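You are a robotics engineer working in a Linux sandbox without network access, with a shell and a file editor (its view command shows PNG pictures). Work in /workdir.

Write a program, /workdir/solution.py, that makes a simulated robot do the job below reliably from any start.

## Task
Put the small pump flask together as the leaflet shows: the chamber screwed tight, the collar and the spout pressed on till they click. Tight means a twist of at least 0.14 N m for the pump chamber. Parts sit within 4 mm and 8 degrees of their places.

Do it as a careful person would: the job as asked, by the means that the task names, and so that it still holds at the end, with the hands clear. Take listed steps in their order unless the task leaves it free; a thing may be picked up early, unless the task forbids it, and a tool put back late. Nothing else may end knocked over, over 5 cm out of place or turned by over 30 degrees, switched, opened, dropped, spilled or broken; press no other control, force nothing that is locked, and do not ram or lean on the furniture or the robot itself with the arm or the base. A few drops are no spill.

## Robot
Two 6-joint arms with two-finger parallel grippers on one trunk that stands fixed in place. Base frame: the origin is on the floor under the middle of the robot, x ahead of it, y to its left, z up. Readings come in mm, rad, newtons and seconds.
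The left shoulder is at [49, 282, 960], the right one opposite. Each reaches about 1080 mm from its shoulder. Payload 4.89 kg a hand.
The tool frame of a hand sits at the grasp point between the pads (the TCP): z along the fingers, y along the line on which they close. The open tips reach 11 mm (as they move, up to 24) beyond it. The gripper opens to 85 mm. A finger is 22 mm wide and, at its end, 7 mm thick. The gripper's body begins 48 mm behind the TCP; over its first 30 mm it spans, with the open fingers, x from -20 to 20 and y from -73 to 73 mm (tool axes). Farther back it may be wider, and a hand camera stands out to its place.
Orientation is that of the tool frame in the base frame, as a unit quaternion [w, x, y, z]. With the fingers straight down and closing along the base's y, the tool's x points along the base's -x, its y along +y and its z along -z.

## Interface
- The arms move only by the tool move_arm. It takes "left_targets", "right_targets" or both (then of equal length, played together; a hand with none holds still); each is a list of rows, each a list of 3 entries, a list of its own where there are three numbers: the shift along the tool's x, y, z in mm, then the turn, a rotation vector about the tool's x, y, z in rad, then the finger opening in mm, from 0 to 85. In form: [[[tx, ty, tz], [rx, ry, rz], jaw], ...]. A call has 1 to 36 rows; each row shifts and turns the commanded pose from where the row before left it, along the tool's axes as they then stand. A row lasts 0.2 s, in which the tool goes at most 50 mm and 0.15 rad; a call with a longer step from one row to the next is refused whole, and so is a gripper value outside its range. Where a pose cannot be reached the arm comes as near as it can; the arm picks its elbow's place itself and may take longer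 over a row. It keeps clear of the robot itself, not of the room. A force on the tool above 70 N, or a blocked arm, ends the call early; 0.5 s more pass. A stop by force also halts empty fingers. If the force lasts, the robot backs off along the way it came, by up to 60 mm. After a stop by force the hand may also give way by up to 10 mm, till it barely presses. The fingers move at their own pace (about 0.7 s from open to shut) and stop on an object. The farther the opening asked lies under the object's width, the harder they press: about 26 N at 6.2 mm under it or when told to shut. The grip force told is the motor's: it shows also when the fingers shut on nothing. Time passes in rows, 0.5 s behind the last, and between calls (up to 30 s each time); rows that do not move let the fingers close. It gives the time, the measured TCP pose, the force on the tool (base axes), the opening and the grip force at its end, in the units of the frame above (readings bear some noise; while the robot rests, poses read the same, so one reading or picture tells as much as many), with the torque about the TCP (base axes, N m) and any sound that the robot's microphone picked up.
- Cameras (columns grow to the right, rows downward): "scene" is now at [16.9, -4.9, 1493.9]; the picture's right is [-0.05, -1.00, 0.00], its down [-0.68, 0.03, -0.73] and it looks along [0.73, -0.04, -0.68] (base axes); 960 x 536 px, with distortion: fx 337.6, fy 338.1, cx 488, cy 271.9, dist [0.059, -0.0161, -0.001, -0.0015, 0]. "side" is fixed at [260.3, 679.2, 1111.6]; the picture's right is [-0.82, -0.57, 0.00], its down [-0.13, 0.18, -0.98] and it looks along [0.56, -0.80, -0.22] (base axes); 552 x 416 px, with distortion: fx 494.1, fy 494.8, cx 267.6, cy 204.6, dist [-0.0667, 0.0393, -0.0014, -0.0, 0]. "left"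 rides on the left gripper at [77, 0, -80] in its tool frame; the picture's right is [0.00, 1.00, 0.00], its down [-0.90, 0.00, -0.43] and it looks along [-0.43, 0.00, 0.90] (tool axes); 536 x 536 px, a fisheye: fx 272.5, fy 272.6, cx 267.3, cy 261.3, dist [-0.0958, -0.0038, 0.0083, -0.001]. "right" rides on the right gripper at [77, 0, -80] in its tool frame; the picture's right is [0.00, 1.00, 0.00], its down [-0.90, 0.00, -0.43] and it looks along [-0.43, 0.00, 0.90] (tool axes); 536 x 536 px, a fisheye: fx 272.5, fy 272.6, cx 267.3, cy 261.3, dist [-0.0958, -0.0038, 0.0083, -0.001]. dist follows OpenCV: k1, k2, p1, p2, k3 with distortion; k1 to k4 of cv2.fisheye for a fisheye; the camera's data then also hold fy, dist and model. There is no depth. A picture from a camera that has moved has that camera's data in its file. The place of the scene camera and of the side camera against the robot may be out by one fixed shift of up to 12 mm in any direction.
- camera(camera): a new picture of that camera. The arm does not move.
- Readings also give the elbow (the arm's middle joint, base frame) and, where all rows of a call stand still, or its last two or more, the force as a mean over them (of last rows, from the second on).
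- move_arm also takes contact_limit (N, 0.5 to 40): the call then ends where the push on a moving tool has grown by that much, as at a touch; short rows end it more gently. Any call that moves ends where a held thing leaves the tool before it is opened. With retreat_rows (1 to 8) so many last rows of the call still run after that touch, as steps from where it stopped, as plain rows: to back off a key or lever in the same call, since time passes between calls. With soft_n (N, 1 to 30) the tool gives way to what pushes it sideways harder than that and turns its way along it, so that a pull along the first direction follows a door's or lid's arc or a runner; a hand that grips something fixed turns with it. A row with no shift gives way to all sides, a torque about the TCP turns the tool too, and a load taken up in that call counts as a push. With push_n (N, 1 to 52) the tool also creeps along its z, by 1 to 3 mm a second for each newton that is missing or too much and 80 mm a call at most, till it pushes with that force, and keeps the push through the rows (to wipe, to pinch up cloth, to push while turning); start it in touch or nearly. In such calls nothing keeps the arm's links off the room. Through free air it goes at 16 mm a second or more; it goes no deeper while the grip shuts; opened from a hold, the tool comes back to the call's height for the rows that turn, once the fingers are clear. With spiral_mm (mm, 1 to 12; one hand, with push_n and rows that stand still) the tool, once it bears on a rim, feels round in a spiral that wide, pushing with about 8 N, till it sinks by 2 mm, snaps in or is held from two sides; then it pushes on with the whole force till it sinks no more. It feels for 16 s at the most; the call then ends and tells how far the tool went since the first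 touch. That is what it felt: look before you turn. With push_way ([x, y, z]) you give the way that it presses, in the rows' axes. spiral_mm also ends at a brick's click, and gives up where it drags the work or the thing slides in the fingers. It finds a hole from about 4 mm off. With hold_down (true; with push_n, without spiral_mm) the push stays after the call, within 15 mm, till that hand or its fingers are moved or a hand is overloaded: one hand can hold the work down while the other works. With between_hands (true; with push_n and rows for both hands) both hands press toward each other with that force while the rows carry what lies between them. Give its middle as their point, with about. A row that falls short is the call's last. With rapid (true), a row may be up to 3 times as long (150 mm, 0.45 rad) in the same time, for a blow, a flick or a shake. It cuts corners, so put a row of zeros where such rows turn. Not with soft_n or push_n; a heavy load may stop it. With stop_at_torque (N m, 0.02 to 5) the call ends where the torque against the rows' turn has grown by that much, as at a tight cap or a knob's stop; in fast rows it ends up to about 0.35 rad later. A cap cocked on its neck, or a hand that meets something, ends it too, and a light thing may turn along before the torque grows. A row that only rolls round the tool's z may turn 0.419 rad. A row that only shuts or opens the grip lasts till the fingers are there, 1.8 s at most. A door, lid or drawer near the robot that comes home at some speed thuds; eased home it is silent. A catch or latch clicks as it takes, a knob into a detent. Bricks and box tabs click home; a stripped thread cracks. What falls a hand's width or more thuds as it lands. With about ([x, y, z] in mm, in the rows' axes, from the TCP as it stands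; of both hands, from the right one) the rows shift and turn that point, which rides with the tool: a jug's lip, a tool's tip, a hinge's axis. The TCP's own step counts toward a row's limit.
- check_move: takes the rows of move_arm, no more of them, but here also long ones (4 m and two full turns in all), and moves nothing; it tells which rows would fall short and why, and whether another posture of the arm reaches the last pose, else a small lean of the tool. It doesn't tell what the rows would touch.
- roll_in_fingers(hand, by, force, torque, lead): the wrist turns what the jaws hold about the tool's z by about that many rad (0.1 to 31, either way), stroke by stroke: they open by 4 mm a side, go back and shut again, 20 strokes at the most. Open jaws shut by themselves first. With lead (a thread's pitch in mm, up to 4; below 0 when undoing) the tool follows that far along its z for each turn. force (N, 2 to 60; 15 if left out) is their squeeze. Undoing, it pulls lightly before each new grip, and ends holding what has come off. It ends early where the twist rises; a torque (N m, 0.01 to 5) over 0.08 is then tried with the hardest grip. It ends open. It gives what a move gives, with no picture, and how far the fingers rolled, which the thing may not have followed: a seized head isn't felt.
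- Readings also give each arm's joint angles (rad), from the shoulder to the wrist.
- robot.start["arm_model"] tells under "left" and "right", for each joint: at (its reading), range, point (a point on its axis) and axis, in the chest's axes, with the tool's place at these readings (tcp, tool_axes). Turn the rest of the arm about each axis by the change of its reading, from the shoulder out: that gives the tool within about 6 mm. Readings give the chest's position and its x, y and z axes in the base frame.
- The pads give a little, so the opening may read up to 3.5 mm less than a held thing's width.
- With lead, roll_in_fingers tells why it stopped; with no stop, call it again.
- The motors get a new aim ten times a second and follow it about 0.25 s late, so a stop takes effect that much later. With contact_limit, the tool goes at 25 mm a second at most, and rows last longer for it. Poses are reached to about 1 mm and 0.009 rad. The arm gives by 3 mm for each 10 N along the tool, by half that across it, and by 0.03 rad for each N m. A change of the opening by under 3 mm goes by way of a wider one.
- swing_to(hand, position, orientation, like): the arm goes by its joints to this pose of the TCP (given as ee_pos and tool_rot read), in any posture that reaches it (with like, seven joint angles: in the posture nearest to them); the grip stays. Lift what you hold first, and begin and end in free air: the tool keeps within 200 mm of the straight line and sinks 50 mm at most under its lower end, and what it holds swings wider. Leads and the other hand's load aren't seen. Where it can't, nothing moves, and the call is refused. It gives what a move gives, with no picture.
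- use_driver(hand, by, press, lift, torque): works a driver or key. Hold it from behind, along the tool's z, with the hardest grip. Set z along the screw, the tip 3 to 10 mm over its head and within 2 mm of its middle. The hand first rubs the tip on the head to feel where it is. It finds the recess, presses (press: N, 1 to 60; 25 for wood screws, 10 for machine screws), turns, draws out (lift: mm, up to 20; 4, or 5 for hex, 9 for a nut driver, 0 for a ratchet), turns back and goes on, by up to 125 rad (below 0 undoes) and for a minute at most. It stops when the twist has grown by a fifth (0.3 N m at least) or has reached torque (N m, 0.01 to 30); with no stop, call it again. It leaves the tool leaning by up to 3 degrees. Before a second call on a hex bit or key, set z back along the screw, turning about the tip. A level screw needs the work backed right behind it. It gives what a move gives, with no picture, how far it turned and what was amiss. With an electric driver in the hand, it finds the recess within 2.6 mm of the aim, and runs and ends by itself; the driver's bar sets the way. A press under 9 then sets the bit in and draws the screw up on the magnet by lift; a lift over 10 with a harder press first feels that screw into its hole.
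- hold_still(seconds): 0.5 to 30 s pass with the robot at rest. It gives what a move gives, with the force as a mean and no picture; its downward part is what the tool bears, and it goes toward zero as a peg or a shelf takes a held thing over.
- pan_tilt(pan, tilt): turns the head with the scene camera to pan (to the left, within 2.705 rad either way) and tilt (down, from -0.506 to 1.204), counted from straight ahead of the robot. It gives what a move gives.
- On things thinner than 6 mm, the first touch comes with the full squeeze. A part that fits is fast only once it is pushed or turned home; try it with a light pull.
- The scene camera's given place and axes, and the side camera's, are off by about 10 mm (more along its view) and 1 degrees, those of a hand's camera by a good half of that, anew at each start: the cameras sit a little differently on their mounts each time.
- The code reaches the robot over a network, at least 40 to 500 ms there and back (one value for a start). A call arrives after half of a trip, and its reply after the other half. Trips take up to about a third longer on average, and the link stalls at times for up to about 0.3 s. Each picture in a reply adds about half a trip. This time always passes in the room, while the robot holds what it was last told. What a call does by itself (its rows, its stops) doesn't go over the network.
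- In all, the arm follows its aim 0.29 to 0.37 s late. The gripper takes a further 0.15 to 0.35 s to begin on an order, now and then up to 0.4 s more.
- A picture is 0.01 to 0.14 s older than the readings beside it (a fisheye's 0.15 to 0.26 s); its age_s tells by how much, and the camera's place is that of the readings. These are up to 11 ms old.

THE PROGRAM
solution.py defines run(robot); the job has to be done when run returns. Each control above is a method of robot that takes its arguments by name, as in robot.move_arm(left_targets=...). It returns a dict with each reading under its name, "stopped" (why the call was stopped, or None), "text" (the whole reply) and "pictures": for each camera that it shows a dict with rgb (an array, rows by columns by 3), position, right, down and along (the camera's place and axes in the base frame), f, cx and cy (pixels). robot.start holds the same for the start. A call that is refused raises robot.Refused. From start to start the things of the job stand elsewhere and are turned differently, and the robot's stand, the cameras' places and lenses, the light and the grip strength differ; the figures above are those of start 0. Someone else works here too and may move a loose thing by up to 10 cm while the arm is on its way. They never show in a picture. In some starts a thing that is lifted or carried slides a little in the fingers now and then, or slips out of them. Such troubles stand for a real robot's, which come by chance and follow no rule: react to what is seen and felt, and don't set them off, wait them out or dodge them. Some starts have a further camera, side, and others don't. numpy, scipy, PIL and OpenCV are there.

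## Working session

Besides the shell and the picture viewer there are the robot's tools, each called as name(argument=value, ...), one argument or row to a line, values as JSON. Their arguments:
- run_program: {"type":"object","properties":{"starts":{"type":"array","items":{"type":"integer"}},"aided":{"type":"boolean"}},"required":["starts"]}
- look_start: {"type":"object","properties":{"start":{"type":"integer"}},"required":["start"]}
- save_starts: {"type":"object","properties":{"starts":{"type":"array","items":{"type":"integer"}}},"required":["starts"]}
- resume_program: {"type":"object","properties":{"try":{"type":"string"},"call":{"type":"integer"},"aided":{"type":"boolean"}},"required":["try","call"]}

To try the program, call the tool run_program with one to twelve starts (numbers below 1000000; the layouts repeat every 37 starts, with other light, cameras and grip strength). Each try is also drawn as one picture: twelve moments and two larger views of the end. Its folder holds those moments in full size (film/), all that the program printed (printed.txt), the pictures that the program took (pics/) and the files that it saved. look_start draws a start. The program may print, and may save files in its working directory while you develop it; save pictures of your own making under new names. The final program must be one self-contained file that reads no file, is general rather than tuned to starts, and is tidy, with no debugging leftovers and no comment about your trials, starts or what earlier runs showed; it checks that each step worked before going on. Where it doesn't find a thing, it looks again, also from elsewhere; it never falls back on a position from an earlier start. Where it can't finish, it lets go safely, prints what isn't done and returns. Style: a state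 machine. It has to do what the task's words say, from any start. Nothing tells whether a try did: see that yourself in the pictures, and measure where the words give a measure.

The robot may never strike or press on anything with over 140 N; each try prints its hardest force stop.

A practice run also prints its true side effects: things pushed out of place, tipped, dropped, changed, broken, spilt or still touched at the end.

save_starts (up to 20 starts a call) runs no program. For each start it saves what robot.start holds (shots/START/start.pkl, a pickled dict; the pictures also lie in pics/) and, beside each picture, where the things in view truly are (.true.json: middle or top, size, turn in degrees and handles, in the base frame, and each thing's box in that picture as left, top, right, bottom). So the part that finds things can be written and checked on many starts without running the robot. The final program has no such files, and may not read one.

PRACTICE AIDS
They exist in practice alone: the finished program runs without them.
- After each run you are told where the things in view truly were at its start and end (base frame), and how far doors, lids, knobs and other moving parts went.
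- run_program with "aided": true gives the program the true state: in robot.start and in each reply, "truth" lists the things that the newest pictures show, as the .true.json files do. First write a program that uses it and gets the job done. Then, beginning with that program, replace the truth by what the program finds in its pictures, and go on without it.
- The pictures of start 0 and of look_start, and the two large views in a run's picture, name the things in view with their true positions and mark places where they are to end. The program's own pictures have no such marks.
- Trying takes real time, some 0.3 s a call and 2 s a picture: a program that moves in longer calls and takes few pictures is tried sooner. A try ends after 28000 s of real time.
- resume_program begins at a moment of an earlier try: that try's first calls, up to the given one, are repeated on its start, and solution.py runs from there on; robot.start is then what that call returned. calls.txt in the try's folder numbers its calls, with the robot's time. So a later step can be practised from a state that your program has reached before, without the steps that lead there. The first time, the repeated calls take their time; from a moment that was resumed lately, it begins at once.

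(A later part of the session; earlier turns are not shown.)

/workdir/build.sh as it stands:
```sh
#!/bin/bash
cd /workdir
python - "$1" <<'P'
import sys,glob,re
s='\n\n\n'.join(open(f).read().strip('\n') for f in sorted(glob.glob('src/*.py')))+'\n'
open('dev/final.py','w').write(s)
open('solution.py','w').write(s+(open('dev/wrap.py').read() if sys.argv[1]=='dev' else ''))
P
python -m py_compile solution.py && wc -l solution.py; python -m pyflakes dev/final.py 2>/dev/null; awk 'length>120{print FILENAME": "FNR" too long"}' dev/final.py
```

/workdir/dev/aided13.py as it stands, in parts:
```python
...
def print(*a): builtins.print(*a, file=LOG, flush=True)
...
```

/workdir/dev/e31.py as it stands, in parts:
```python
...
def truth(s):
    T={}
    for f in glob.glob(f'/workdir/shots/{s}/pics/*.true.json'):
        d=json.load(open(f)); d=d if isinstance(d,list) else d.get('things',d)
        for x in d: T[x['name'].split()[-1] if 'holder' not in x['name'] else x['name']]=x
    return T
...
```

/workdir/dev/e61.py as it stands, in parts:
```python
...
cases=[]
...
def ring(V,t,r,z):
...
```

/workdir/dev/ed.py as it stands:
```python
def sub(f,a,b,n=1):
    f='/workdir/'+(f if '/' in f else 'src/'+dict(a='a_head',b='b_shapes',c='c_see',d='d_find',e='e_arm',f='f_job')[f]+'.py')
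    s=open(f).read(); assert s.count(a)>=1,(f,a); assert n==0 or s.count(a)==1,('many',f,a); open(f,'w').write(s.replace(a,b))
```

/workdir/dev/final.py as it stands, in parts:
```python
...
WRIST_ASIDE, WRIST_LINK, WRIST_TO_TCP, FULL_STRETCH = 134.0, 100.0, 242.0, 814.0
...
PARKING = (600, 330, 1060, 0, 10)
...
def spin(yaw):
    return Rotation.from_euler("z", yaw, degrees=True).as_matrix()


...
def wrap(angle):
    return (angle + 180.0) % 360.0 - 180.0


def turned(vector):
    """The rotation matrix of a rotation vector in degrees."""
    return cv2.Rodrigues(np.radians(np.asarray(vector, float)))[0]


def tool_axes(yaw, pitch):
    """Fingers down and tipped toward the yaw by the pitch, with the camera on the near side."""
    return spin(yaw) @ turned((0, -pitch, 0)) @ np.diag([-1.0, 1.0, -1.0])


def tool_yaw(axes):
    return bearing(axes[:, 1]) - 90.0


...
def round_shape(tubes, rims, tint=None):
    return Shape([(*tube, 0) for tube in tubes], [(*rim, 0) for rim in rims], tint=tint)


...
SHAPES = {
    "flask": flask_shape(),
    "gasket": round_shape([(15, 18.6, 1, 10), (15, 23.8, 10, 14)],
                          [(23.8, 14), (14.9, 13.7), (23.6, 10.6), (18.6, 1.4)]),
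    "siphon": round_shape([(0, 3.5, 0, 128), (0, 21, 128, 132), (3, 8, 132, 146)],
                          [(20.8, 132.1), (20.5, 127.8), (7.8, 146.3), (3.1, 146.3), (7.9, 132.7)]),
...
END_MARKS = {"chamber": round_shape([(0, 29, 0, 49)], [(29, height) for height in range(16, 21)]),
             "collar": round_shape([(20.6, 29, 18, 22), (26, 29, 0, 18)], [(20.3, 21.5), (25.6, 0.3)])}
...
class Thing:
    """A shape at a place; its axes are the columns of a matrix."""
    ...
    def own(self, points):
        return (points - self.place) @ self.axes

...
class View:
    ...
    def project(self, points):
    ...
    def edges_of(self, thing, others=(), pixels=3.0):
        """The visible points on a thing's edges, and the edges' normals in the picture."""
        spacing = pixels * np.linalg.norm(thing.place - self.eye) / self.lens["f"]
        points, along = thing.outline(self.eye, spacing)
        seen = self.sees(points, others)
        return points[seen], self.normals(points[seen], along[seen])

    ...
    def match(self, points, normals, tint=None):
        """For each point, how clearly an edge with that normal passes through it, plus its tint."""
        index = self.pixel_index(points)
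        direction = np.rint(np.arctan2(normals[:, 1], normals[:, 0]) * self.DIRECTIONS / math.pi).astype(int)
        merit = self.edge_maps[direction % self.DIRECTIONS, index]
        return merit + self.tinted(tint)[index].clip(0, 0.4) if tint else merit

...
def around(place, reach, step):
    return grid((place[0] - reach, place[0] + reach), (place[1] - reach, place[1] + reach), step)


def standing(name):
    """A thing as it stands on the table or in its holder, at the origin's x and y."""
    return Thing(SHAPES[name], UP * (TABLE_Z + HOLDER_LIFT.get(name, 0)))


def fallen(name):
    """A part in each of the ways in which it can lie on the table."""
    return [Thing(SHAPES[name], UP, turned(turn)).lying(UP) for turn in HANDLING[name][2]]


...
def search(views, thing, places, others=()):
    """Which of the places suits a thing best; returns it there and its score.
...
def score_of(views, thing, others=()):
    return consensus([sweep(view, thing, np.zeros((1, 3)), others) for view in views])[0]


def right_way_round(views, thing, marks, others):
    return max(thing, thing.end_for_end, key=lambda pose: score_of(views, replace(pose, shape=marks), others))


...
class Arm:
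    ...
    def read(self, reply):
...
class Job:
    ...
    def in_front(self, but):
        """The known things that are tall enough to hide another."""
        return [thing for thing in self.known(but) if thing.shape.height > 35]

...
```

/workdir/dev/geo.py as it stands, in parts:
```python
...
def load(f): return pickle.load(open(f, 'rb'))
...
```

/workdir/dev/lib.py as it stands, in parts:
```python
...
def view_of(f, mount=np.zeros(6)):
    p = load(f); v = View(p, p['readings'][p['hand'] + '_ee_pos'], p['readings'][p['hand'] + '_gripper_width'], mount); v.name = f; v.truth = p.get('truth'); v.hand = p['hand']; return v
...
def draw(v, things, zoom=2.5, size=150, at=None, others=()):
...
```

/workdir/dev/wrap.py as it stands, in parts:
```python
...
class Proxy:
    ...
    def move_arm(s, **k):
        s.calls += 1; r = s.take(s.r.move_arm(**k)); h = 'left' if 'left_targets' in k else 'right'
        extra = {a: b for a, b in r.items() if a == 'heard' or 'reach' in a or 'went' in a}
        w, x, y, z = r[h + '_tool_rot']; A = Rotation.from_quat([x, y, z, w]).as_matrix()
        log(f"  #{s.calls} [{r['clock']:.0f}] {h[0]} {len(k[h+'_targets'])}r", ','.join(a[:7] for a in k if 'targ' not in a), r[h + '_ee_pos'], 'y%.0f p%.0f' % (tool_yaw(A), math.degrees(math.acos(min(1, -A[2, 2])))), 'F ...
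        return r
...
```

resume_program(
  try="024_start80",
  call=237,
  aided=true,
)

```text
start 80: the program ran to its end; ended at 707 s after 3 calls; force stops 1, the hardest at 351 N; side effects: pf spout is still touched; pressed on grey table with the arm or base; picture: runs/025_start80/film.png
truly, at the start (base frame, mm): small pump flask middle [868.0, 3.0, 817.0], turned -85.0 degrees; neck gasket middle [744.0, 107.0, 747.0], turned -66.0 degrees; short siphon middle [878.0, 261.0, 827.0], turned -105.0 degrees; air valve middle [782.0, 201.0, 756.0], turned -111.0 degrees; pump spring middle [695.0, -157.0, 757.0], turned -80.0 degrees; pump bellows middle [809.0, -141.0, 760.0], turned -83.0 degrees; red plunger middle [736.0, -242.0, 752.0], turned -106.0 degrees; pump chamber middle [873.0, 163.0, 764.0], turned -110.0 degrees; top collar middle [907.0, -133.0, 751.0], turned -86.0 degrees; flask spout middle [717.0, -44.0, 751.0], turned -141.0 degrees; wooden valve holder middle [782.0, 201.0, 748.0], turned -111.0 degrees; new seal middle [780.0, 440.0, 744.0], turned 180.0 degrees; wooden siphon holder middle [878.0, 261.0, 770.0], turned -105.0 degrees
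truly, at the end (base frame, mm): small pump flask middle [886.0, -1.0, 818.0], turned -68.0 degrees; neck gasket middle [744.0, 107.0, 747.0], turned -66.0 degrees; short siphon middle [878.0, 261.0, 827.0], turned -105.0 degrees; air valve middle [782.0, 201.0, 756.0], turned -111.0 degrees; pump spring middle [695.0, -157.0, 757.0], turned -80.0 degrees; pump bellows middle [848.0, -167.0, 765.0], turned 18.0 degrees; red plunger middle [736.0, -242.0, 752.0], turned -106.0 degrees; pump chamber middle [875.0, 163.0, 764.0], turned -79.0 degrees; top collar middle [907.0, -133.0, 751.0], turned -86.0 degrees; flask spout middle [717.0, -44.0, 751.0], turned -141.0 degrees; wooden valve holder middle [782.0, 201.0, 748.0], turned -111.0 degrees; flask leaflet middle [1048.0, 172.0, 883.0], turned -89.0 degrees; new seal middle [780.0, 440.0, 744.0], turned 180.0 degrees; black thumb nut middle [745.0, 530.0, 747.0], turned 180.0 degrees; wooden siphon holder middle [878.0, 261.0, 770.0], turned -105.0 degrees; brass ring nut middle [920.0, 380.0, 746.0], turned 180.0 degrees
[777.8, -117.9, 899.9] [0.503, 0.92, 0.0, 1.225, 2.213, 2.66, -1.644] [352.8, -252.6, 1217.6]
CHECK 10 every row is in reach
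CHECK 85 every row is in reach
[864.8, -158.8, 821.0] [0.443, 1.286, 0.0, 0.829, 1.937, 3.007, -1.035] stopped in row 1 (right hand): the force on the tool passed its limit at 351 N (the readings are from after the stop); the commanded pose is now the measured one []
clock: 707.4
left_ee_pos: [605.4, 330.5, 1057.1]
left_tool_rot: [0.088, 0.0, 0.996, -0.001]
left_ft_force: [6.1, -1.7, -2.5]
left_torque: [0.03, 0.53, 0.03]
left_gripper_width: 70.7
left_grip_force: 0.0
left_joint angles: [-0.096, 0.021, 0.0, 1.82, 2.023, 1.55, -0.094]
left_elbow: [71.2, 414.5, 1384.8]
right_ee_pos: [864.8, -158.8, 821.0]
right_tool_rot: [0.257, 0.55, -0.515, 0.605]
right_ft_force: [42.0, -30.5, -22.3]
right_torque: [-1.02, -2.36, -0.28]
right_gripper_width: 76.4
right_grip_force: 0.1
right_joint angles: [0.443, 1.286, 0.0, 0.829, 1.937, 3.007, -1.035]
right_elbow: [426.0, -240.5, 1077.4]
right joints allow a turn about the tool's z of: [1.92, -1.571]
chest position: [5.7, -2.0, 959.9]
chest axes: [[1.0, -0.0003, -0.0062], [0.0003, 1.0, 0.0022], [0.0062, -0.0022, 1.0]]
head pan, tilt: [0.019, 0.73]
stops so far: 1, the hardest at 351 N
stopped in row 1 (right hand): the force on the tool passed its limit at 351 N (the readings are from after the stop); the commanded pose is now the measured one
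```

```bash
cd /workdir && cat > solution.py <<'E'
import numpy as np
from scipy.spatial.transform import Rotation
def run(robot):
    r=robot.start
    def up(r,d):
        w,x,y,z=r['right_tool_rot']; A=Rotation.from_quat([x,y,z,w]).as_matrix()
        return [(np.array([0,0,d])@A).tolist(),[0,0,0]]
    for d,jaw in [(0,10),(5,10),(-5,10),(16,10),(-16,10),(0,40),(0,62),(0,75),(0,85),(3,85),(8,85),(16,85)]:
        r=robot.move_arm(right_targets=[up(r,d)+[jaw]])
        print(d,jaw,r['clock'],r['right_ee_pos'],r['right_joint angles'],r['stopped'],[(k,v) for k,v in r.items() if 'reach' in k or 'posture' in k])
        if r['stopped']: break
E
```

```text
(no output)
```

resume_program(
  try="024_start80",
  call=237,
  aided=true,
)

```text
start 80: the program ran to its end; ended at 717 s after 9 calls; force stops 1, the hardest at 349 N; side effects: pressed on grey table with the arm or base; picture: runs/026_start80/film.png
truly, at the start (base frame, mm): small pump flask middle [868.0, 3.0, 817.0], turned -85.0 degrees; neck gasket middle [744.0, 107.0, 747.0], turned -66.0 degrees; short siphon middle [878.0, 261.0, 827.0], turned -105.0 degrees; air valve middle [782.0, 201.0, 756.0], turned -111.0 degrees; pump spring middle [695.0, -157.0, 757.0], turned -80.0 degrees; pump bellows middle [809.0, -141.0, 760.0], turned -83.0 degrees; red plunger middle [736.0, -242.0, 752.0], turned -106.0 degrees; pump chamber middle [873.0, 163.0, 764.0], turned -110.0 degrees; top collar middle [907.0, -133.0, 751.0], turned -86.0 degrees; flask spout middle [717.0, -44.0, 751.0], turned -141.0 degrees; wooden valve holder middle [782.0, 201.0, 748.0], turned -111.0 degrees; new seal middle [780.0, 440.0, 744.0], turned 180.0 degrees; wooden siphon holder middle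 [878.0, 261.0, 770.0], turned -105.0 degrees
truly, at the end (base frame, mm): small pump flask middle [897.0, 14.0, 817.0], turned -89.0 degrees; neck gasket middle [744.0, 107.0, 747.0], turned -66.0 degrees; short siphon middle [878.0, 261.0, 827.0], turned -105.0 degrees; air valve middle [782.0, 201.0, 756.0], turned -111.0 degrees; pump spring middle [695.0, -157.0, 757.0], turned -80.0 degrees; pump bellows middle [875.0, -147.0, 764.0], turned -174.0 degrees; red plunger middle [736.0, -242.0, 752.0], turned -106.0 degrees; pump chamber middle [875.0, 163.0, 764.0], turned -79.0 degrees; top collar middle [927.0, -132.0, 751.0], turned -85.0 degrees; flask spout middle [788.0, 26.0, 751.0], turned 44.0 degrees; wooden valve holder middle [782.0, 201.0, 748.0], turned -111.0 degrees; flask leaflet middle [1048.0, 172.0, 883.0], turned -89.0 degrees; new seal middle [780.0, 440.0, 744.0], turned 180.0 degrees; wooden siphon holder middle [878.0, 261.0, 770.0], turned -105.0 degrees; black thumb nut middle [745.0, 530.0, 747.0], turned 180.0 degrees; brass ring nut middle [920.0, 380.0, 746.0], turned 180.0 degrees
0 10 705.4 [777.9, -117.9, 899.9] [0.503, 0.92, 0.0, 1.225, 2.213, 2.66, -1.644] None []
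5 10 706.4 [777.9, -118.2, 904.1] [0.503, 0.915, 0.0, 1.223, 2.206, 2.66, -1.644] None []
-5 10 707.4 [777.8, -117.8, 899.6] [0.503, 0.92, 0.0, 1.225, 2.213, 2.66, -1.644] None []
16 10 708.4 [776.7, -117.7, 915.2] [0.503, 0.897, 0.0, 1.223, 2.189, 2.66, -1.642] None []
-16 10 709.5 [777.8, -117.4, 900.3] [0.503, 0.92, 0.0, 1.223, 2.21, 2.662, -1.642] None []
0 40 711.1 [777.8, -117.4, 900.2] [0.503, 0.92, 0.0, 1.223, 2.21, 2.66, -1.642] None []
0 62 712.5 [777.8, -117.4, 900.2] [0.503, 0.92, 0.0, 1.223, 2.21, 2.66, -1.642] None []
0 75 713.9 [777.8, -117.4, 900.2] [0.503, 0.92, 0.0, 1.223, 2.21, 2.66, -1.642] None []
0 85 716.3 [859.8, -121.5, 792.5] [0.48, 1.386, 0.0, 0.789, 2.285, 3.009, -0.909] stopped in row 1 (right hand): the force on the tool passed its limit at 349 N (the readings are from after the stop); the commanded pose is now the measured one []
```

View /workdir/runs/025_start80/film.png

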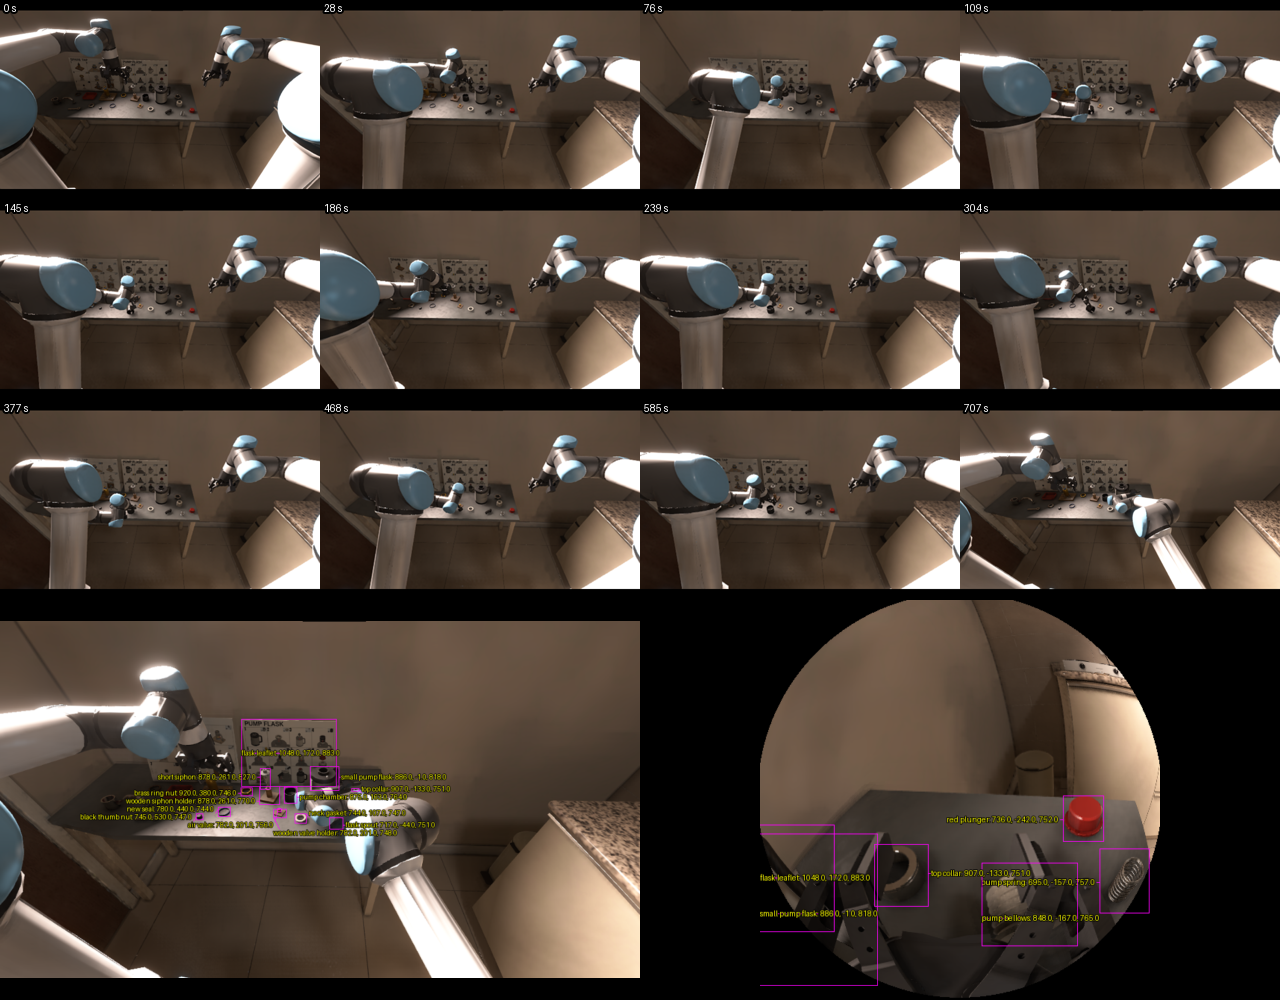

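```bash
cd /workdir && python dev/story.py 024_start80 chamber 50 | grep -v "approach@\|descend@\|carry@\|grasp@" | cut -c1-270; echo; python dev/story.py 024_start93 siphon | cut -c1-270; awk '/== grasp siphon/{n++} n>=2' runs/024_start93/log.txt | head -22 | cut -c1-160; echo; python dev/story.py 024_start80 siphon | cut -c1-270; python dev/story.py 024_start93 spout | grep plan; python dev/story.py 024_start80 spout | grep plan; ls runs/024_start93 | grep siphon;  ls runs/024_start80 | grep siphon
```

```text
 examine@40 0.10 [677.3 234.9 740. ] y-0 | 0.50 [685.7 260.7 769.1] y16 axis [1. 0.3 0. ] | 0.12 [677.2 234.5 789. ] y-180 axis [0. 0. -1.] => err [23.8 6.3 34.1] tilt 90 TRUE [709.0, 268.0, 769.0] tilt 90 cpu 1
plan left [686.8 261. 776.7] y-164 p-55 cost 5 goal [719.5 269.5 740. ] y-14 [-0. 0. 1.]
  grip w57.0
 set_down@63  => err [-1.5 1.5 0. ]
 examine@69 0.41 [721.2 268.7 740. ] y-0 | 0.23 [687.8 266.3 769.1] y-0 axis [1. -0. 0.] | 0.39 [721.4 268.4 789. ] y-180 axis [0. 0. -1.] => err [0.2 0.7 49. ] TRUE [721.0, 268.0, 764.0] tilt 0 cpu 1
plan left [711.1 274.5 761.2] y-210 p-62 cost 65 goal [707.2 248.3 769.1] y-30 [0.5 0.9 -0. ]
  grip w58.2
 set_down@91  => err [-15.8 -20.7 29.1] tilt 90
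 examine@97 0.13 [716.3 272.2 740. ] y0 | 0.46 [710.2 247.5 769.1] y60 axis [0.5 0.9 0. ] | 0.12 [715.6 272.4 789. ] y-180 axis [0. 0. -1.] => err [11.8 20.8 29.1] tilt 90 TRUE [723.0, 269.0, 769.0] tilt 90 cpu 1
plan left [710.8 248.5 776.7] y-120 p-55 cost 23 goal [719.5 269.5 740. ] y-0 [-0. 0. 1.]
  grip w58.0
 set_down@119  => err [0.5 0.5 0. ]
 examine@125 0.49 [719.4 269.8 740. ] y-0 | 0.25 [734.7 257. 769.1] y141 axis [-0.8 0.6 0. ] | 0.44 [719.7 269.5 789. ] y180 axis [0. -0. -1.] => err [0.4 0.8 49. ] TRUE [719.0, 269.0, 764.0] tilt 0 cpu 1
plan left [709.3 275.6 761.2] y-210 p-62 cost 65 goal [707.2 248.3 769.1] y-30 [0.5 0.9 -0. ]
  grip w57.6
 set_down@147  => err [-19.8 -16.7 35.1] tilt 90
 examine@153 0.12 [711.7 272.9 740. ] y0 | 0.47 [714. 243.7 769.1] y60 axis [0.5 0.9 0. ] | 0.12 [698.6 220.9 789. ] y180 axis [0. -0. -1.] => err [11.5 21.2 35.1] tilt 90 TRUE [727.0, 265.0, 768.0] tilt 90 cpu 2
plan left [714.6 244.8 776.7] y-120 p-55 cost 35 goal [719.5 269.5 740. ] y-0 [0. -0. 1.]
  grip w56.8
 set_down@175  => err [0.5 -0.5 0. ]
 examine@181 0.52 [719.4 269.8 740. ] y-0 | 0.26 [734.6 257.3 769.1] y142 axis [-0.8 0.6 0. ] | 0.45 [719.7 269.5 789. ] y180 axis [0. -0. -1.] => err [0.4 -0.2 0. ] TRUE [719.0, 270.0, 764.0] tilt 0 cpu 2
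plan left [714.4 270.9 787.3] y-13 p20 cost 29
  grip w58.4
RESULT chamber OK setbacks 6 ([709.0, 268.0, 769.0], 90)

 examine@408 0.10 [844.7 267.5 754. ] y0 | 0.29 [767.5 20.2 743.5] y91 axis [-0. 1. 0.1] => err [2.5 -70.8 14.5] tilt 88 TRUE [765.0, 91.0, 759.0] tilt 88 cpu 4
plan left [765.9 178.6 774. ] y-269 p-55 cost 66
 approach@420  => err [2.5 -70.8 14.5] tilt 88
 descend@423  => err [2.5 -70.8 14.5] tilt 88
  grip w15.0
 grasp@424  => err [0.9 -70.1 13. ] tilt 88
 carry@430  => err [-34.8 -43.3 12. ] tilt 60
RESULT siphon BAD tilt 60 err [-34.8 -43.3 12. ] setbacks 1 ([765.0, 91.0, 759.0], 88)
== grasp siphon @424
  #425 [1155] l 7r contact [766.1, 179.0, 803.5] y-269 p55 F [ 0.3 -0.3  0.1] Tz 0.0 w 30.3  
  #426 [1158] l 12r contact [766.0, 178.0, 774.2] y-269 p55 F [0.1 0.2 0.3] Tz 0.01 w 30.3  
  #427 [1160] l 3r  [766.0, 178.0, 774.1] y-269 p55 F [-0.1  0.1  0. ] Tz 0.03 w 15.0  
  #428 pic 081_siphon_grasp
  #429 [1162] l 7r  [765.8, 178.0, 788.9] y-269 p55 F [-0.3  0.1 -0.2] Tz -0.03 w 15.0  
  #430 [1164] l 5r  [766.0, 178.0, 834.8] y-269 p55 F [ 0.5  0.7 -0.7] Tz -0.01 w 15.0  
   -> flask err [-0.5 -0.2  0. ] y1 siphon err [  0.9 -70.1  13. ] tilt 88 cpu 0
== carry siphon @430
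  #432 [1168] l 14r  [765.4, 178.6, 1095.0] y-269 p55 F [ 0.   0.1 -0.4] Tz 0.0 w 15.0  
  #433 [1170] l 27r  [796.2, 123.7, 1093.5] y51 p27 F [-0.7 -0.4 -0.2] Tz 0.04 w 15.0  {'left hand out of reach, approached as far as the arm can': 'row 9 (row 
  #434 pic 082_siphon_carry
     seek flask 0.39 [870.1  12.  740. ] y-174 
   -> flask err [ 0.  -1.4  0. ] y-0 siphon err [-34.8 -43.3  12. ] tilt 60 cpu 0
  #435 [1174] l 16r  [847.3, 257.1, 1095.8] y-0 p27 F [ 0.3 -0.  -0.4] Tz 0.0 w 15.0  
  #436 [1181] l 33r contact [849.7, 257.3, 960.3] y-0 p28 F [0.5 0.  0.9] Tz -0.01 w 15.0 the force on the tool changed by as much 
  #437 [1183] l 3r  [849.7, 257.3, 960.3] y-0 p28 F [ 0.1 -0.1  0.1] Tz 0.01 w 27.5  
  #438 [1185] l 7r  [849.3, 257.3, 1010.4] y-0 p28 F [-0.2 -0.5  0.5] Tz -0.03 w 27.5  
RESULT siphon BAD tilt 60 err [-34.8 -43.3  12. ] setbacks 1 ([765.0, 91.0, 759.0], 88)
== finish  @438
  #439 [1188] l 11r  [599.8, 330.2, 1060.5] y0 p10 F [-0.7 -0.  -0. ] Tz 0.0 w 27.5  
NOTE The flask is together.

 examine@547 0.07 [883.1 270.6 754. ] y0 | 0.40 [888.3 332.8 743.5] y-150 axis [-0.9 -0.5 0.1] => err [10.3 71.8 -10.5] TRUE [878.0, 261.0, 827.0] tilt 0 cpu 4
plan left [750.7 254.3 774. ] y-150 p-55 cost 153
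 approach@559  => err [10.3 71.8 -10.5]
 descend@562  => err [10.3 71.8 -10.5]
  grip w15.3
 grasp@563  => err [10.1 73.4 48.8]
 carry@569  => err [11.6 -223.1 182.5]
RESULT siphon BAD tilt 0 err [11.6 -223.1 182.5] setbacks 1 ([878.0, 261.0, 827.0], 0)
plan right [732.5 -20.9 762.1] y-256 p-55 cost 65 goal [705.5 -44.5 740. ] y-106 [-0. 0. 1.]
plan right [702.4 -56.8 771.7] y76 p20 cost 39
plan right [699.8 20.9 760.9] y-186 p-62 cost 81 goal [700.9 -4.5 750.5] y-156 [0.4 -0.9 -0. ]
plan right [691.1 -35.5 762.1] y-67 p-55 cost 63 goal [705.5 -14.5 740. ] y-97 [-0. 0. 1.]
plan right [704.3 -22.9 771.7] y84 p20 cost 41
075_siphon_approach.pkl
076_siphon_descend.pkl
077_siphon_grasp.pkl
078_siphon_examine.pkl
079_siphon_examine.pkl
080_siphon_examine.pkl
081_siphon_grasp.pkl
082_siphon_carry.pkl
094_siphon_approach.pkl
095_siphon_descend.pkl
096_siphon_grasp.pkl
097_siphon_examine.pkl
098_siphon_examine.pkl
099_siphon_examine.pkl
100_siphon_grasp.pkl
101_siphon_carry.pkl
```

```bash
cd /workdir && export OMP_NUM_THREADS=1 && cat > dev/e66.py <<'E'
exec(open('/workdir/dev/e61.py').read().split("if __name__")[0])
import itertools
ims=[]
for run in ('024_start80','024_start93'):
    fs=sorted(glob.glob(f'runs/{run}/*chamber_examine.pkl'))
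    for i in range(0,len(fs),3):
        g=fs[i:i+3]; V=[view_of(f,load(f)['mount']) for f in g]; t=V[-1].truth['chamber']
        pose=standing('chamber') if t['tilt']<20 else fallen('chamber')[0]
        f=search(V,pose,around(t['centre'],12,2))[0]
        if t['tilt']>20: f=right_way_round(V,f,END_MARKS['chamber'],[])
        cases.append(((run,i,t['tilt']),V,f))
        if run=='024_start80' and i<12: ims+=[draw(v,[],zoom=300/140,size=140,at=v.project(f.heart)) for v in V]
cv2.imwrite('v/ch3.png',(np.vstack([np.hstack(ims[i::3]) for i in range(3)])*1.8).clip(0,255))
pickle.dump([(k,[v.name for v in V],t.place,t.axes) for k,V,t in cases],open('dev/chsets2.pickle','wb'))
zs=np.arange(12,38)
for r in (29,8.5):
    print('r',r,' '*18,' '.join('%2d'%z for z in zs))
    for k,V,t in cases[17:]: print('%-24s'%str(k),' '.join('%2d'%(100*ring(V,t,r,z)) for z in zs))
E
python dev/e66.py
```

```text
r 29                    12 13 14 15 16 17 18 19 20 21 22 23 24 25 26 27 28 29 30 31 32 33 34 35 36 37
('024_start80', 0, 90)    4  3  3  4  7 10 19  9 16  8 19 11 16  9  3  2  2  3  2  3  2  2  3  2  2  2
('024_start80', 3, 0)     9  9 12 10 12 15 12 11  8  9 12  8  5 10  9  5  3  2  3  2  3  4  4  3  4  4
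('024_start80', 6, 90)    2  2  3  2  5  7 18  9 19 14 19  9 19 15  1  1  1  1  2  1  1  1  1  1  1  2
('024_start80', 9, 0)    10 10  9 10 11 12 14 12  8 11  9  7  9 13 13  9  6  4  3  3  3  3  3  3  3  3
('024_start80', 12, 90)   6  2  3  3  5 10 18 13 17 14 16 11 15 13  3  2  1  2  1  1  1  1  1  2  2  2
('024_start80', 15, 0)   12 12 11 10 11 12 13 11 10 12 11  6  7  9  7  3  2  3  3  2  2  3  4  3  4  5
('024_start93', 0, 90)    3  4  3  3  4 13 17 13 22 12 21 15 21  9  1  1  1  1  1  1  1  1  1  1  2  1
('024_start93', 3, 0)     7  5  5  8 10 14 14 11  8 12 14 11  6 12 16 13  8  4  3  2  3  3  4  4  3  3
r 8.5                    12 13 14 15 16 17 18 19 20 21 22 23 24 25 26 27 28 29 30 31 32 33 34 35 36 37
('024_start80', 0, 90)    0  0  0  0  0  0  0 18 29 22 19 37 40 32 18  8  6  6  4  5  4  7  7 10 10 12
('024_start80', 3, 0)     6  5  3  2  2  2  9 20 34 40 39 36 38 44 43 37 26 14  8  8  9 10 10  8  5  3
('024_start80', 6, 90)    0  0  0  0  0  0  0  0  0  0  0  0  0  0 66 45 26 10  4  1  5 12 13  7 10 19
('024_start80', 9, 0)     3  4  4  3  3  8 16 27 34 34 35 36 38 41 38 33 20  9  6  8 10 10  9  7  5  4
('024_start80', 12, 90)   0  0  0  0  0  0  0  0  0  0  0  0  0  0  0 69 43 10  0  1  4  2  7  5 11 20
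('024_start80', 15, 0)    1  1  3  2  3  5 11 21 35 40 43 39 39 41 39 32 22 13  9  9  8  7  7  7  5  5
('024_start93', 0, 90)    0  0  0  0  0  0  0  4  7 20 35 38 57 47 13  4  5  6  4  2  2  3  6  8 10 13
('024_start93', 3, 0)     3  2  2  3  3  6 10 15 21 28 30 31 36 41 42 34 26 15  8  7  8 10  9  9  8  6[ WARN:0@2.240] global loadsave.cpp:1063 imwrite_ Unsupported depth image for selected encoder is fallbacked to CV_8U.
```

View /workdir/v/ch3.png

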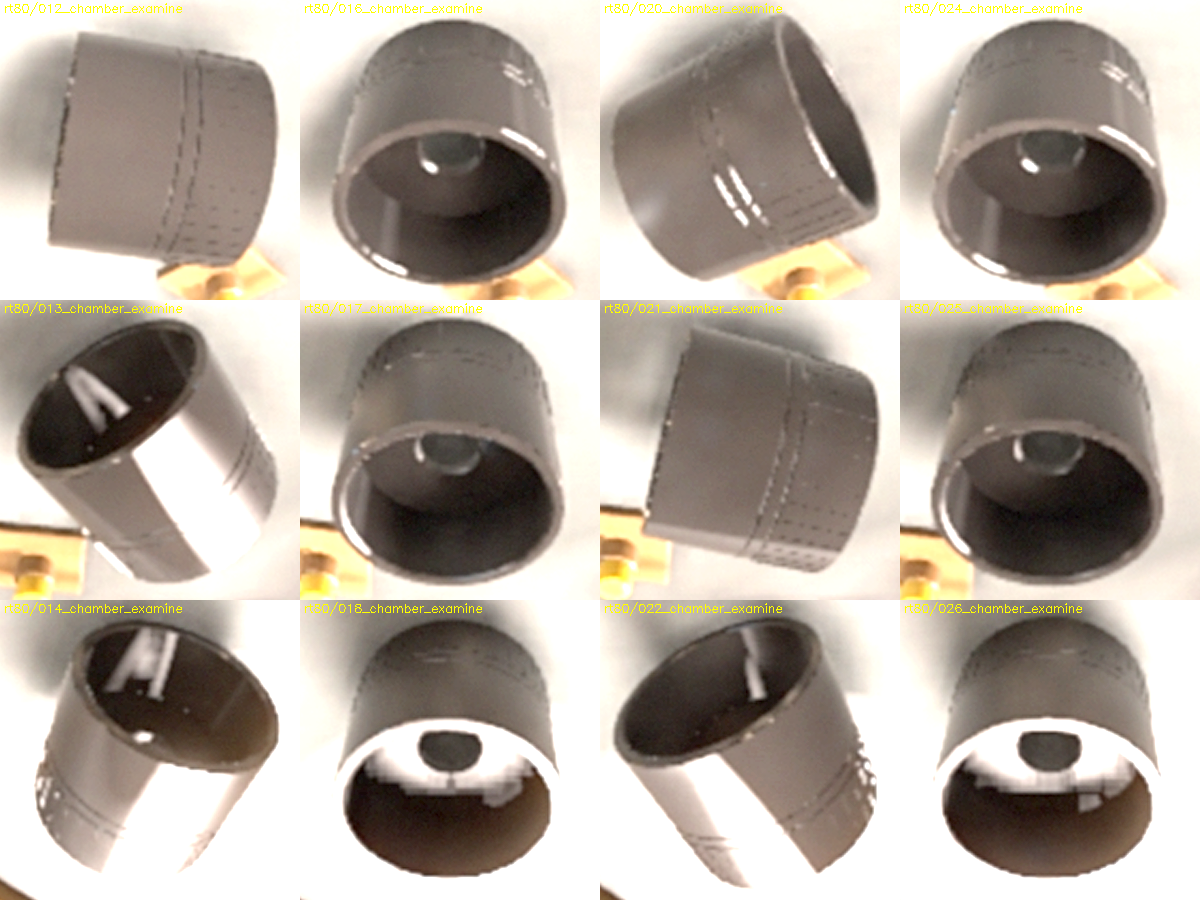

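```bash
cd /workdir && export OMP_NUM_THREADS=1 && cat > dev/e67.py <<'E'
exec(open('/workdir/dev/e63.py').read().split("T=[")[0])
C=pickle.load(open('dev/chsets2.pickle','rb'))
def m(V,pose,marks): return np.concatenate([v.match(*v.edges_of(replace(pose,shape=marks),[pose])) for v in V])
fns=[np.mean,np.median,lambda a:a.clip(0,0.2).mean(),lambda a:np.sqrt(a).mean()]
marks=round_shape([],[(28.45,z) for z in range(16,21)])
for k,fs,p,a in C:
    t=Thing(SHAPES['chamber'],p,a); V=[view_of(f,load(f)['mount']) for f in fs]
    A,B=m(V,t,marks),m(V,t.end_for_end,marks)
    print('%-26s'%str(k),' | '.join('%.3f %.3f'%(f(A),f(B)) for f in fns))
marks=round_shape([],[(20.3,21.5),(25.6,0.3)])
for run,k,n,tilt,V,t in cases[:10]:
    A,B=m(V,t,marks),m(V,t.end_for_end,marks)
    print(run,k,tilt,' | '.join('%.3f %.3f'%(f(A),f(B)) for f in fns))
E
python dev/e67.py
```

```text
('023_start93', 22)        0.167 0.118 | 0.002 0.000 | 0.084 0.057 | 0.270 0.191
('023_start93', 26)        0.206 0.109 | 0.029 0.000 | 0.088 0.042 | 0.305 0.156
('023_start93', 30)        0.165 0.164 | 0.005 0.019 | 0.080 0.082 | 0.265 0.267
('023_start87', 22)        0.177 0.120 | 0.002 0.000 | 0.086 0.065 | 0.281 0.208
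('023_start87', 26)        0.138 0.117 | 0.000 0.000 | 0.071 0.056 | 0.228 0.190
('023_start87', 30)        0.113 0.161 | 0.000 0.022 | 0.063 0.081 | 0.199 0.266
022_start41                0.231 0.163 | 0.141 0.000 | 0.108 0.069 | 0.357 0.247
022_start43                0.148 0.164 | 0.000 0.000 | 0.076 0.072 | 0.243 0.248
022_start44                0.165 0.094 | 0.000 0.000 | 0.085 0.052 | 0.268 0.170
022_start45                0.086 0.145 | 0.000 0.000 | 0.054 0.069 | 0.165 0.237
022_start46                0.110 0.156 | 0.000 0.000 | 0.069 0.071 | 0.208 0.248
022_start48                0.155 0.163 | 0.067 0.000 | 0.088 0.070 | 0.276 0.245
022_start50                0.127 0.121 | 0.000 0.000 | 0.071 0.069 | 0.223 0.219
022_start52                0.158 0.131 | 0.019 0.000 | 0.082 0.069 | 0.265 0.224
022_start53                0.139 0.167 | 0.026 0.000 | 0.082 0.071 | 0.251 0.250
022_start54                0.149 0.165 | 0.000 0.000 | 0.077 0.079 | 0.247 0.262
022_start56                0.127 0.115 | 0.000 0.000 | 0.068 0.067 | 0.216 0.214
('024_start80', 0, 90)     0.203 0.123 | 0.058 0.000 | 0.094 0.050 | 0.312 0.183
('024_start80', 3, 0)      0.133 0.156 | 0.000 0.000 | 0.069 0.071 | 0.223 0.246
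('024_start80', 6, 90)     0.168 0.100 | 0.000 0.000 | 0.076 0.044 | 0.257 0.155
('024_start80', 9, 0)      0.143 0.163 | 0.000 0.005 | 0.078 0.076 | 0.245 0.258
('024_start80', 12, 90)    0.188 0.094 | 0.000 0.000 | 0.081 0.043 | 0.279 0.150
('024_start80', 15, 0)     0.148 0.148 | 0.003 0.000 | 0.079 0.069 | 0.252 0.238
('024_start93', 0, 90)     0.213 0.105 | 0.050 0.000 | 0.092 0.042 | 0.316 0.154
('024_start93', 3, 0)      0.162 0.159 | 0.000 0.000 | 0.078 0.075 | 0.256 0.251
023_start93 102 180 0.476 0.189 | 0.551 0.101 | 0.161 0.102 | 0.613 0.321
023_start93 106 180 0.452 0.182 | 0.514 0.028 | 0.157 0.091 | 0.590 0.291
023_start93 110 90 0.194 0.497 | 0.041 0.584 | 0.089 0.164 | 0.300 0.634
023_start93 114 0 0.426 0.049 | 0.489 0.000 | 0.149 0.033 | 0.560 0.108
023_start87 126 0 0.612 0.053 | 0.707 0.000 | 0.178 0.044 | 0.732 0.141
021_start0 112 180 0.413 0.190 | 0.453 0.000 | 0.160 0.080 | 0.570 0.280
021_start0 146 180 0.402 0.142 | 0.394 0.000 | 0.134 0.073 | 0.514 0.242
022_start41 72 0 0.503 0.073 | 0.559 0.000 | 0.169 0.047 | 0.645 0.152
022_start43 63 0 0.532 0.133 | 0.582 0.009 | 0.176 0.076 | 0.676 0.239
022_start44 52 0 0.673 0.042 | 0.716 0.000 | 0.190 0.034 | 0.795 0.119
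```

```bash
cd /workdir && export OMP_NUM_THREADS=1 && PYTHONPATH=dev python - <<'E'
from ed import sub
sub('b', '''END_MARKS = {"chamber": round_shape([(0, 29, 0, 49)], [(29, height) for height in range(16, 21)]),
             "collar": round_shape([(20.6, 29, 18, 22), (26, 29, 0, 18)], [(20.3, 21.5), (25.6, 0.3)])}
''', '''END_MARKS = {"chamber": round_shape([], [(29, height) for height in range(16, 21)]),
             "collar": round_shape([], [(20.3, 21.5), (25.6, 0.3)])}
''')
sub('d', '''def right_way_round(views, thing, marks, others):
    return max(thing, thing.end_for_end, key=lambda pose: score_of(views, replace(pose, shape=marks), others))
''', '''def right_way_round(views, thing, marks):
    """A part as it is or end for end, whichever shows its marks more clearly on the side that faces the eye."""
    def merits(view, pose):
        points, normals = view.edges_of(replace(pose, shape=marks), [pose])
        outward, ray = pose.own(points) * (1, 1, 0), pose.own(view.eye) - pose.own(points)
        facing = (outward * ray).sum(1) > 0.2 * np.linalg.norm(outward, axis=1) * np.linalg.norm(ray, axis=1)
        return view.match(points, normals)[facing]

    return max(thing, thing.end_for_end, key=lambda pose: np.hstack([0, *(merits(view, pose) for view in views)]).mean())
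''')
sub('f', 'END_MARKS[name], self.in_front(name))', 'END_MARKS[name])')
sub('e', '''        first, shift = spin(-yaws[0]) @ start[1], end[0] - start[0]
        tipping = Rotation.from_matrix(spin(-yaws[1]) @ end[1] @ first.T).as_rotvec(degrees=True)
        count = math.ceil(max(np.linalg.norm(shift) / step, (np.ptp(yaws) + np.linalg.norm(tipping)) / turn_step, 1))
        return [(start[0] + share * shift, spin(np.interp(share, (0, 1), yaws)) @ turned(share * tipping) @ first)
                for share in np.arange(1, count + 1) / count]
''', '''        leans = [Rotation.from_matrix(axes @ tool_axes(yaw, 0).T).as_rotvec(degrees=True)
                 for (_, axes), yaw in zip((start, end), yaws)]
        count = math.ceil(max(math.dist(start[0], end[0]) / step, (np.ptp(yaws) + math.dist(*leans)) / turn_step, 1))
        between = (np.linspace(*ends, count + 1)[1:] for ends in ((start[0], end[0]), leans, yaws))
        return [(place, turned(lean) @ tool_axes(yaw, 0)) for place, lean, yaw in zip(*between)]
''')
sub('e', '''        """A quick test that the arm is long enough for a pose and that the wrist is not near its stop."""
        wrist = place - WRIST_TO_TCP * axes[:, 2] - self.base
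''', '''        """Whether the arm is long enough for a pose, with room from the wrist's stop, its forearm and the other hand."""
        wrist = place - WRIST_TO_TCP * axes[:, 2] - self.base
''')
sub('e', '''        return stretch < FULL_STRETCH and abs(wrap(tool_yaw(axes) - pan)) < 155
''', '''        apart = min(math.dist(point[:2], (PARKING[0], -self.mirror * PARKING[1])) for point in (place, self.base + wrist))
        folded = self.mirror * axes[:, 2] @ across
        return stretch < FULL_STRETCH and abs(wrap(tool_yaw(axes) - pan)) < 155 and -0.9 < folded < 0.6 and apart > 230
''')
E
./build.sh dev
cat > dev/e67.py <<'E'
exec(open('/workdir/dev/e63.py').read().split("T=[")[0])
C=pickle.load(open('dev/chsets2.pickle','rb'))
import builtins
def max(*a,**k):
    if 'key' in k and len(a)==2: print(' '.join('%.3f'%k['key'](x) for x in a),end=' | ')
    return builtins.max(*a,**k)
for k,fs,p,a in C:
    right_way_round([view_of(f,load(f)['mount']) for f in fs],Thing(SHAPES['chamber'],p,a),END_MARKS['chamber'])
print()
for run,k,n,tilt,V,t in cases: right_way_round(V,t,END_MARKS['collar'])
E
python dev/e67.py; echo; python dev/e55.py
```

```text
1629 solution.py
dev/final.py: 672 too long
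dev/final.py: 882 too long
dev/final.py: 888 too long
0.116 0.030 | 0.144 0.017 | 0.120 0.071 | 0.152 0.049 | 0.117 0.043 | 0.078 0.050 | 0.167 0.024 | 0.108 0.024 | 0.150 0.019 | 0.061 0.030 | 0.127 0.022 | 0.134 0.024 | 0.141 0.034 | 0.182 0.019 | 0.144 0.020 | 0.153 0.040 | 0.071 0.049 | 0.124 0.028 | 0.105 0.029 | 0.126 0.019 | 0.116 0.040 | 0.136 0.018 | 0.126 0.034 | 0.147 0.020 | 0.120 0.043 | 
0.576 0.092 | 0.546 0.034 | 0.138 0.443 | 0.466 0.019 | 0.812 0.048 | 0.462 0.002 | 0.370 0.012 | 0.651 0.013 | 0.544 0.057 | 0.753 0.035 | 0.421 0.063 | 0.734 0.064 | 0.728 0.035 | 0.689 0.018 | 0.732 0.036 | 0.723 0.047 | 0.743 0.070 | 0.806 0.034 | 
gasket 180 [757.  51.] [75, 75, 75] l y120 p-70 c12 | l y-30 p20 c122 | l y-30 p20 c122 | l y-30 p20 c122 | l y-30 p20 c122 | l y-30 p20 c122 1s
siphon 82 [956. 210.] [196, 196, 196] l y11 p20 c343 | l y-109 p20 c200 | l y131 p-55 c46 0s
chamber 90 [936. 136.] [144, 144, 144] l y-22 p20 c647 | l y68 p-55 c23 | l y-18 p20 c35 0s
chamber 180 [884. 144.] [99, 99, 144] l y150 p-62 c90 | l y90 p-55 c22 | l y-18 p20 c35 0s
valve 90 [771. 247.] [75, 75, 75] l y44 p20 c186 | l y44 p-55 c47 0s
valve 180 [688. 292.] [75, 75, 75] l y150 p-62 c56 | l y30 p-55 c46 1s
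spring 90 [ 758. -121.] [84, 84, 84] r y119 p-0 c187 | r y179 p-62 c11 | r y26 p20 c32 0s
bellows 90 [ 835. -171.] [90, 90, 90] r y-148 p-55 c17 | r y25 p20 c32 0s
plunger 104 [ 812. -248.] [75, 75, 75] r y2 p20 c166 | r y-148 p-55 c10 | r y16 p20 c31 0s
plunger 180 [ 762. -213.] [75, 75, 75] r y-150 p-70 c9 | r y30 p20 c126 | r y30 p20 c126 | r y30 p20 c126 | r y30 p20 c126 | r y30 p20 c126 0s
collar 90 [ 947. -227.] [75, 75, 75] r y62 p20 c210 | r y-88 p-55 c22 | r y15 p20 c33 0s
collar 180 [ 893. -211.] [75, 75, 75] r y-150 p-62 c92 | r y-90 p-55 c22 | r y15 p20 c33 1s
spout 90 [763.  -9.] [75, 75, 75] l y93 p-55 c61 | l y-87 p20 c40 0s
spout 90 [793. -68.] [75, 75, 75] r y-128 p-55 c58 | r y82 p20 c39 0s
spout 180 [779. -32.] [75, 75, 75] r y-74 p-62 c768 | r y-44 p-55 c62 | l y-44 p20 c37 1s
gasket 180 [670.   2.] [75, 75, 75] r y-120 p-70 c9 | r y30 p20 c120 | r y30 p20 c120 | r y30 p20 c120 | r y30 p20 c120 | r y30 p20 c120 1s
siphon 82 [798. 259.] [196, 196, 196] l y97 p20 c196 | l y127 p-62 c45 0s
chamber 90 [827. 118.] [99, 99, 189] l y84 p-55 c25 | l y-15 p20 c37 0s
chamber 180 [811. 127.] [99, 99, 144] l y120 p-55 c92 | l y90 p-55 c21 | l y-11 p20 c34 1s
valve 90 [657. 170.] [75, 75, 75] l y2 p20 c175 | l y32 p-55 c47 0s
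valve 180 [741. 138.] [75, 75, 75] l y120 p-62 c66 | l y30 p-55 c47 1s
spring 90 [ 745. -147.] [84, 84, 84] r y7 p20 c166 | r y-143 p-55 c11 | r y24 p20 c31 0s
bellows 90 [ 837. -147.] [90, 90, 90] r y20 p20 c186 | r y-40 p-55 c17 | r y24 p20 c31 0s
plunger 104 [ 794. -275.] [75, 75, 75] r y-108 p20 c182 | r y-138 p-55 c6 | r y17 p20 c29 0s
plunger 180 [ 732. -248.] [75, 75, 75] r y-150 p-70 c5 | r y30 p20 c123 | r y30 p20 c123 | r y30 p20 c123 | r y30 p20 c123 | r y30 p20 c123 0s
collar 90 [ 873. -198.] [75, 75, 75] r y-136 p-55 c17 | r y16 p20 c31 0s
collar 180 [ 869. -251.] [75, 75, 75] r y-120 p-62 c68 | r y-30 p-55 c14 | r y17 p20 c29 1s
spout 90 [750.   4.] [75, 75, 165] l y120 p-55 c56 | l y-90 p20 c40 0s
spout 90 [782. -56.] [165, 75, 75] r y17 p20 c184 | r y-43 p-55 c58 | r y77 p20 c38 0s
spout 180 [757. -36.] [75, 75, 75] r y33 p20 c170 | r y-147 p-62 c73 | r y-57 p-55 c58 | r y-27 p20 c38 1s
```

```bash
cd /workdir && export OMP_NUM_THREADS=1 && PYTHONPATH=dev python - <<'E'
from ed import sub
sub('d', '''    return max(thing, thing.end_for_end, key=lambda pose: np.hstack([0, *(merits(view, pose) for view in views)]).mean())
''', '''    return max(thing, thing.end_for_end,
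               key=lambda pose: np.hstack([0, *(merits(view, pose) for view in views)]).mean())
''')
sub('e', '''"""Whether the arm is long enough for a pose, with room from the wrist's stop, its forearm and the other hand."""''',
 '''"""Whether the arm is long enough for a pose, well clear of the wrist's stop, itself and the parked hand."""''')
sub('e', '''        apart = min(math.dist(point[:2], (PARKING[0], -self.mirror * PARKING[1])) for point in (place, self.base + wrist))
''', '''        apart = min(math.dist((x, -self.mirror * y), PARKING[:2]) for x, y, _ in (place, self.base + wrist))
''')
E
./build.sh dev; cp -r src src_v27; cat dev/sc.py
```

```text
1630 solution.py
import re,glob,sys,collections
R=collections.defaultdict(list)
for f in sorted(sum([glob.glob(f'runs/{a}*/log.txt') for a in sys.argv[1:]],[])):
    st=None
    for l in open(f):
        if l.startswith('=='): st=l.split()[1]
        if l.startswith('     seek'):
            a=l.split()
            if 'axis' not in l: R[a[1],st].append(float(a[2]))
for n in 'flask gasket siphon chamber valve spring bellows plunger collar spout'.split():
    print(n,' | '.join('%s %s'%(s,' '.join('%d'%(100*x) for x in sorted(R[n,s])[:5])) for s in('survey','approach','descend','carry','aim','check') if R[n,s]))
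```

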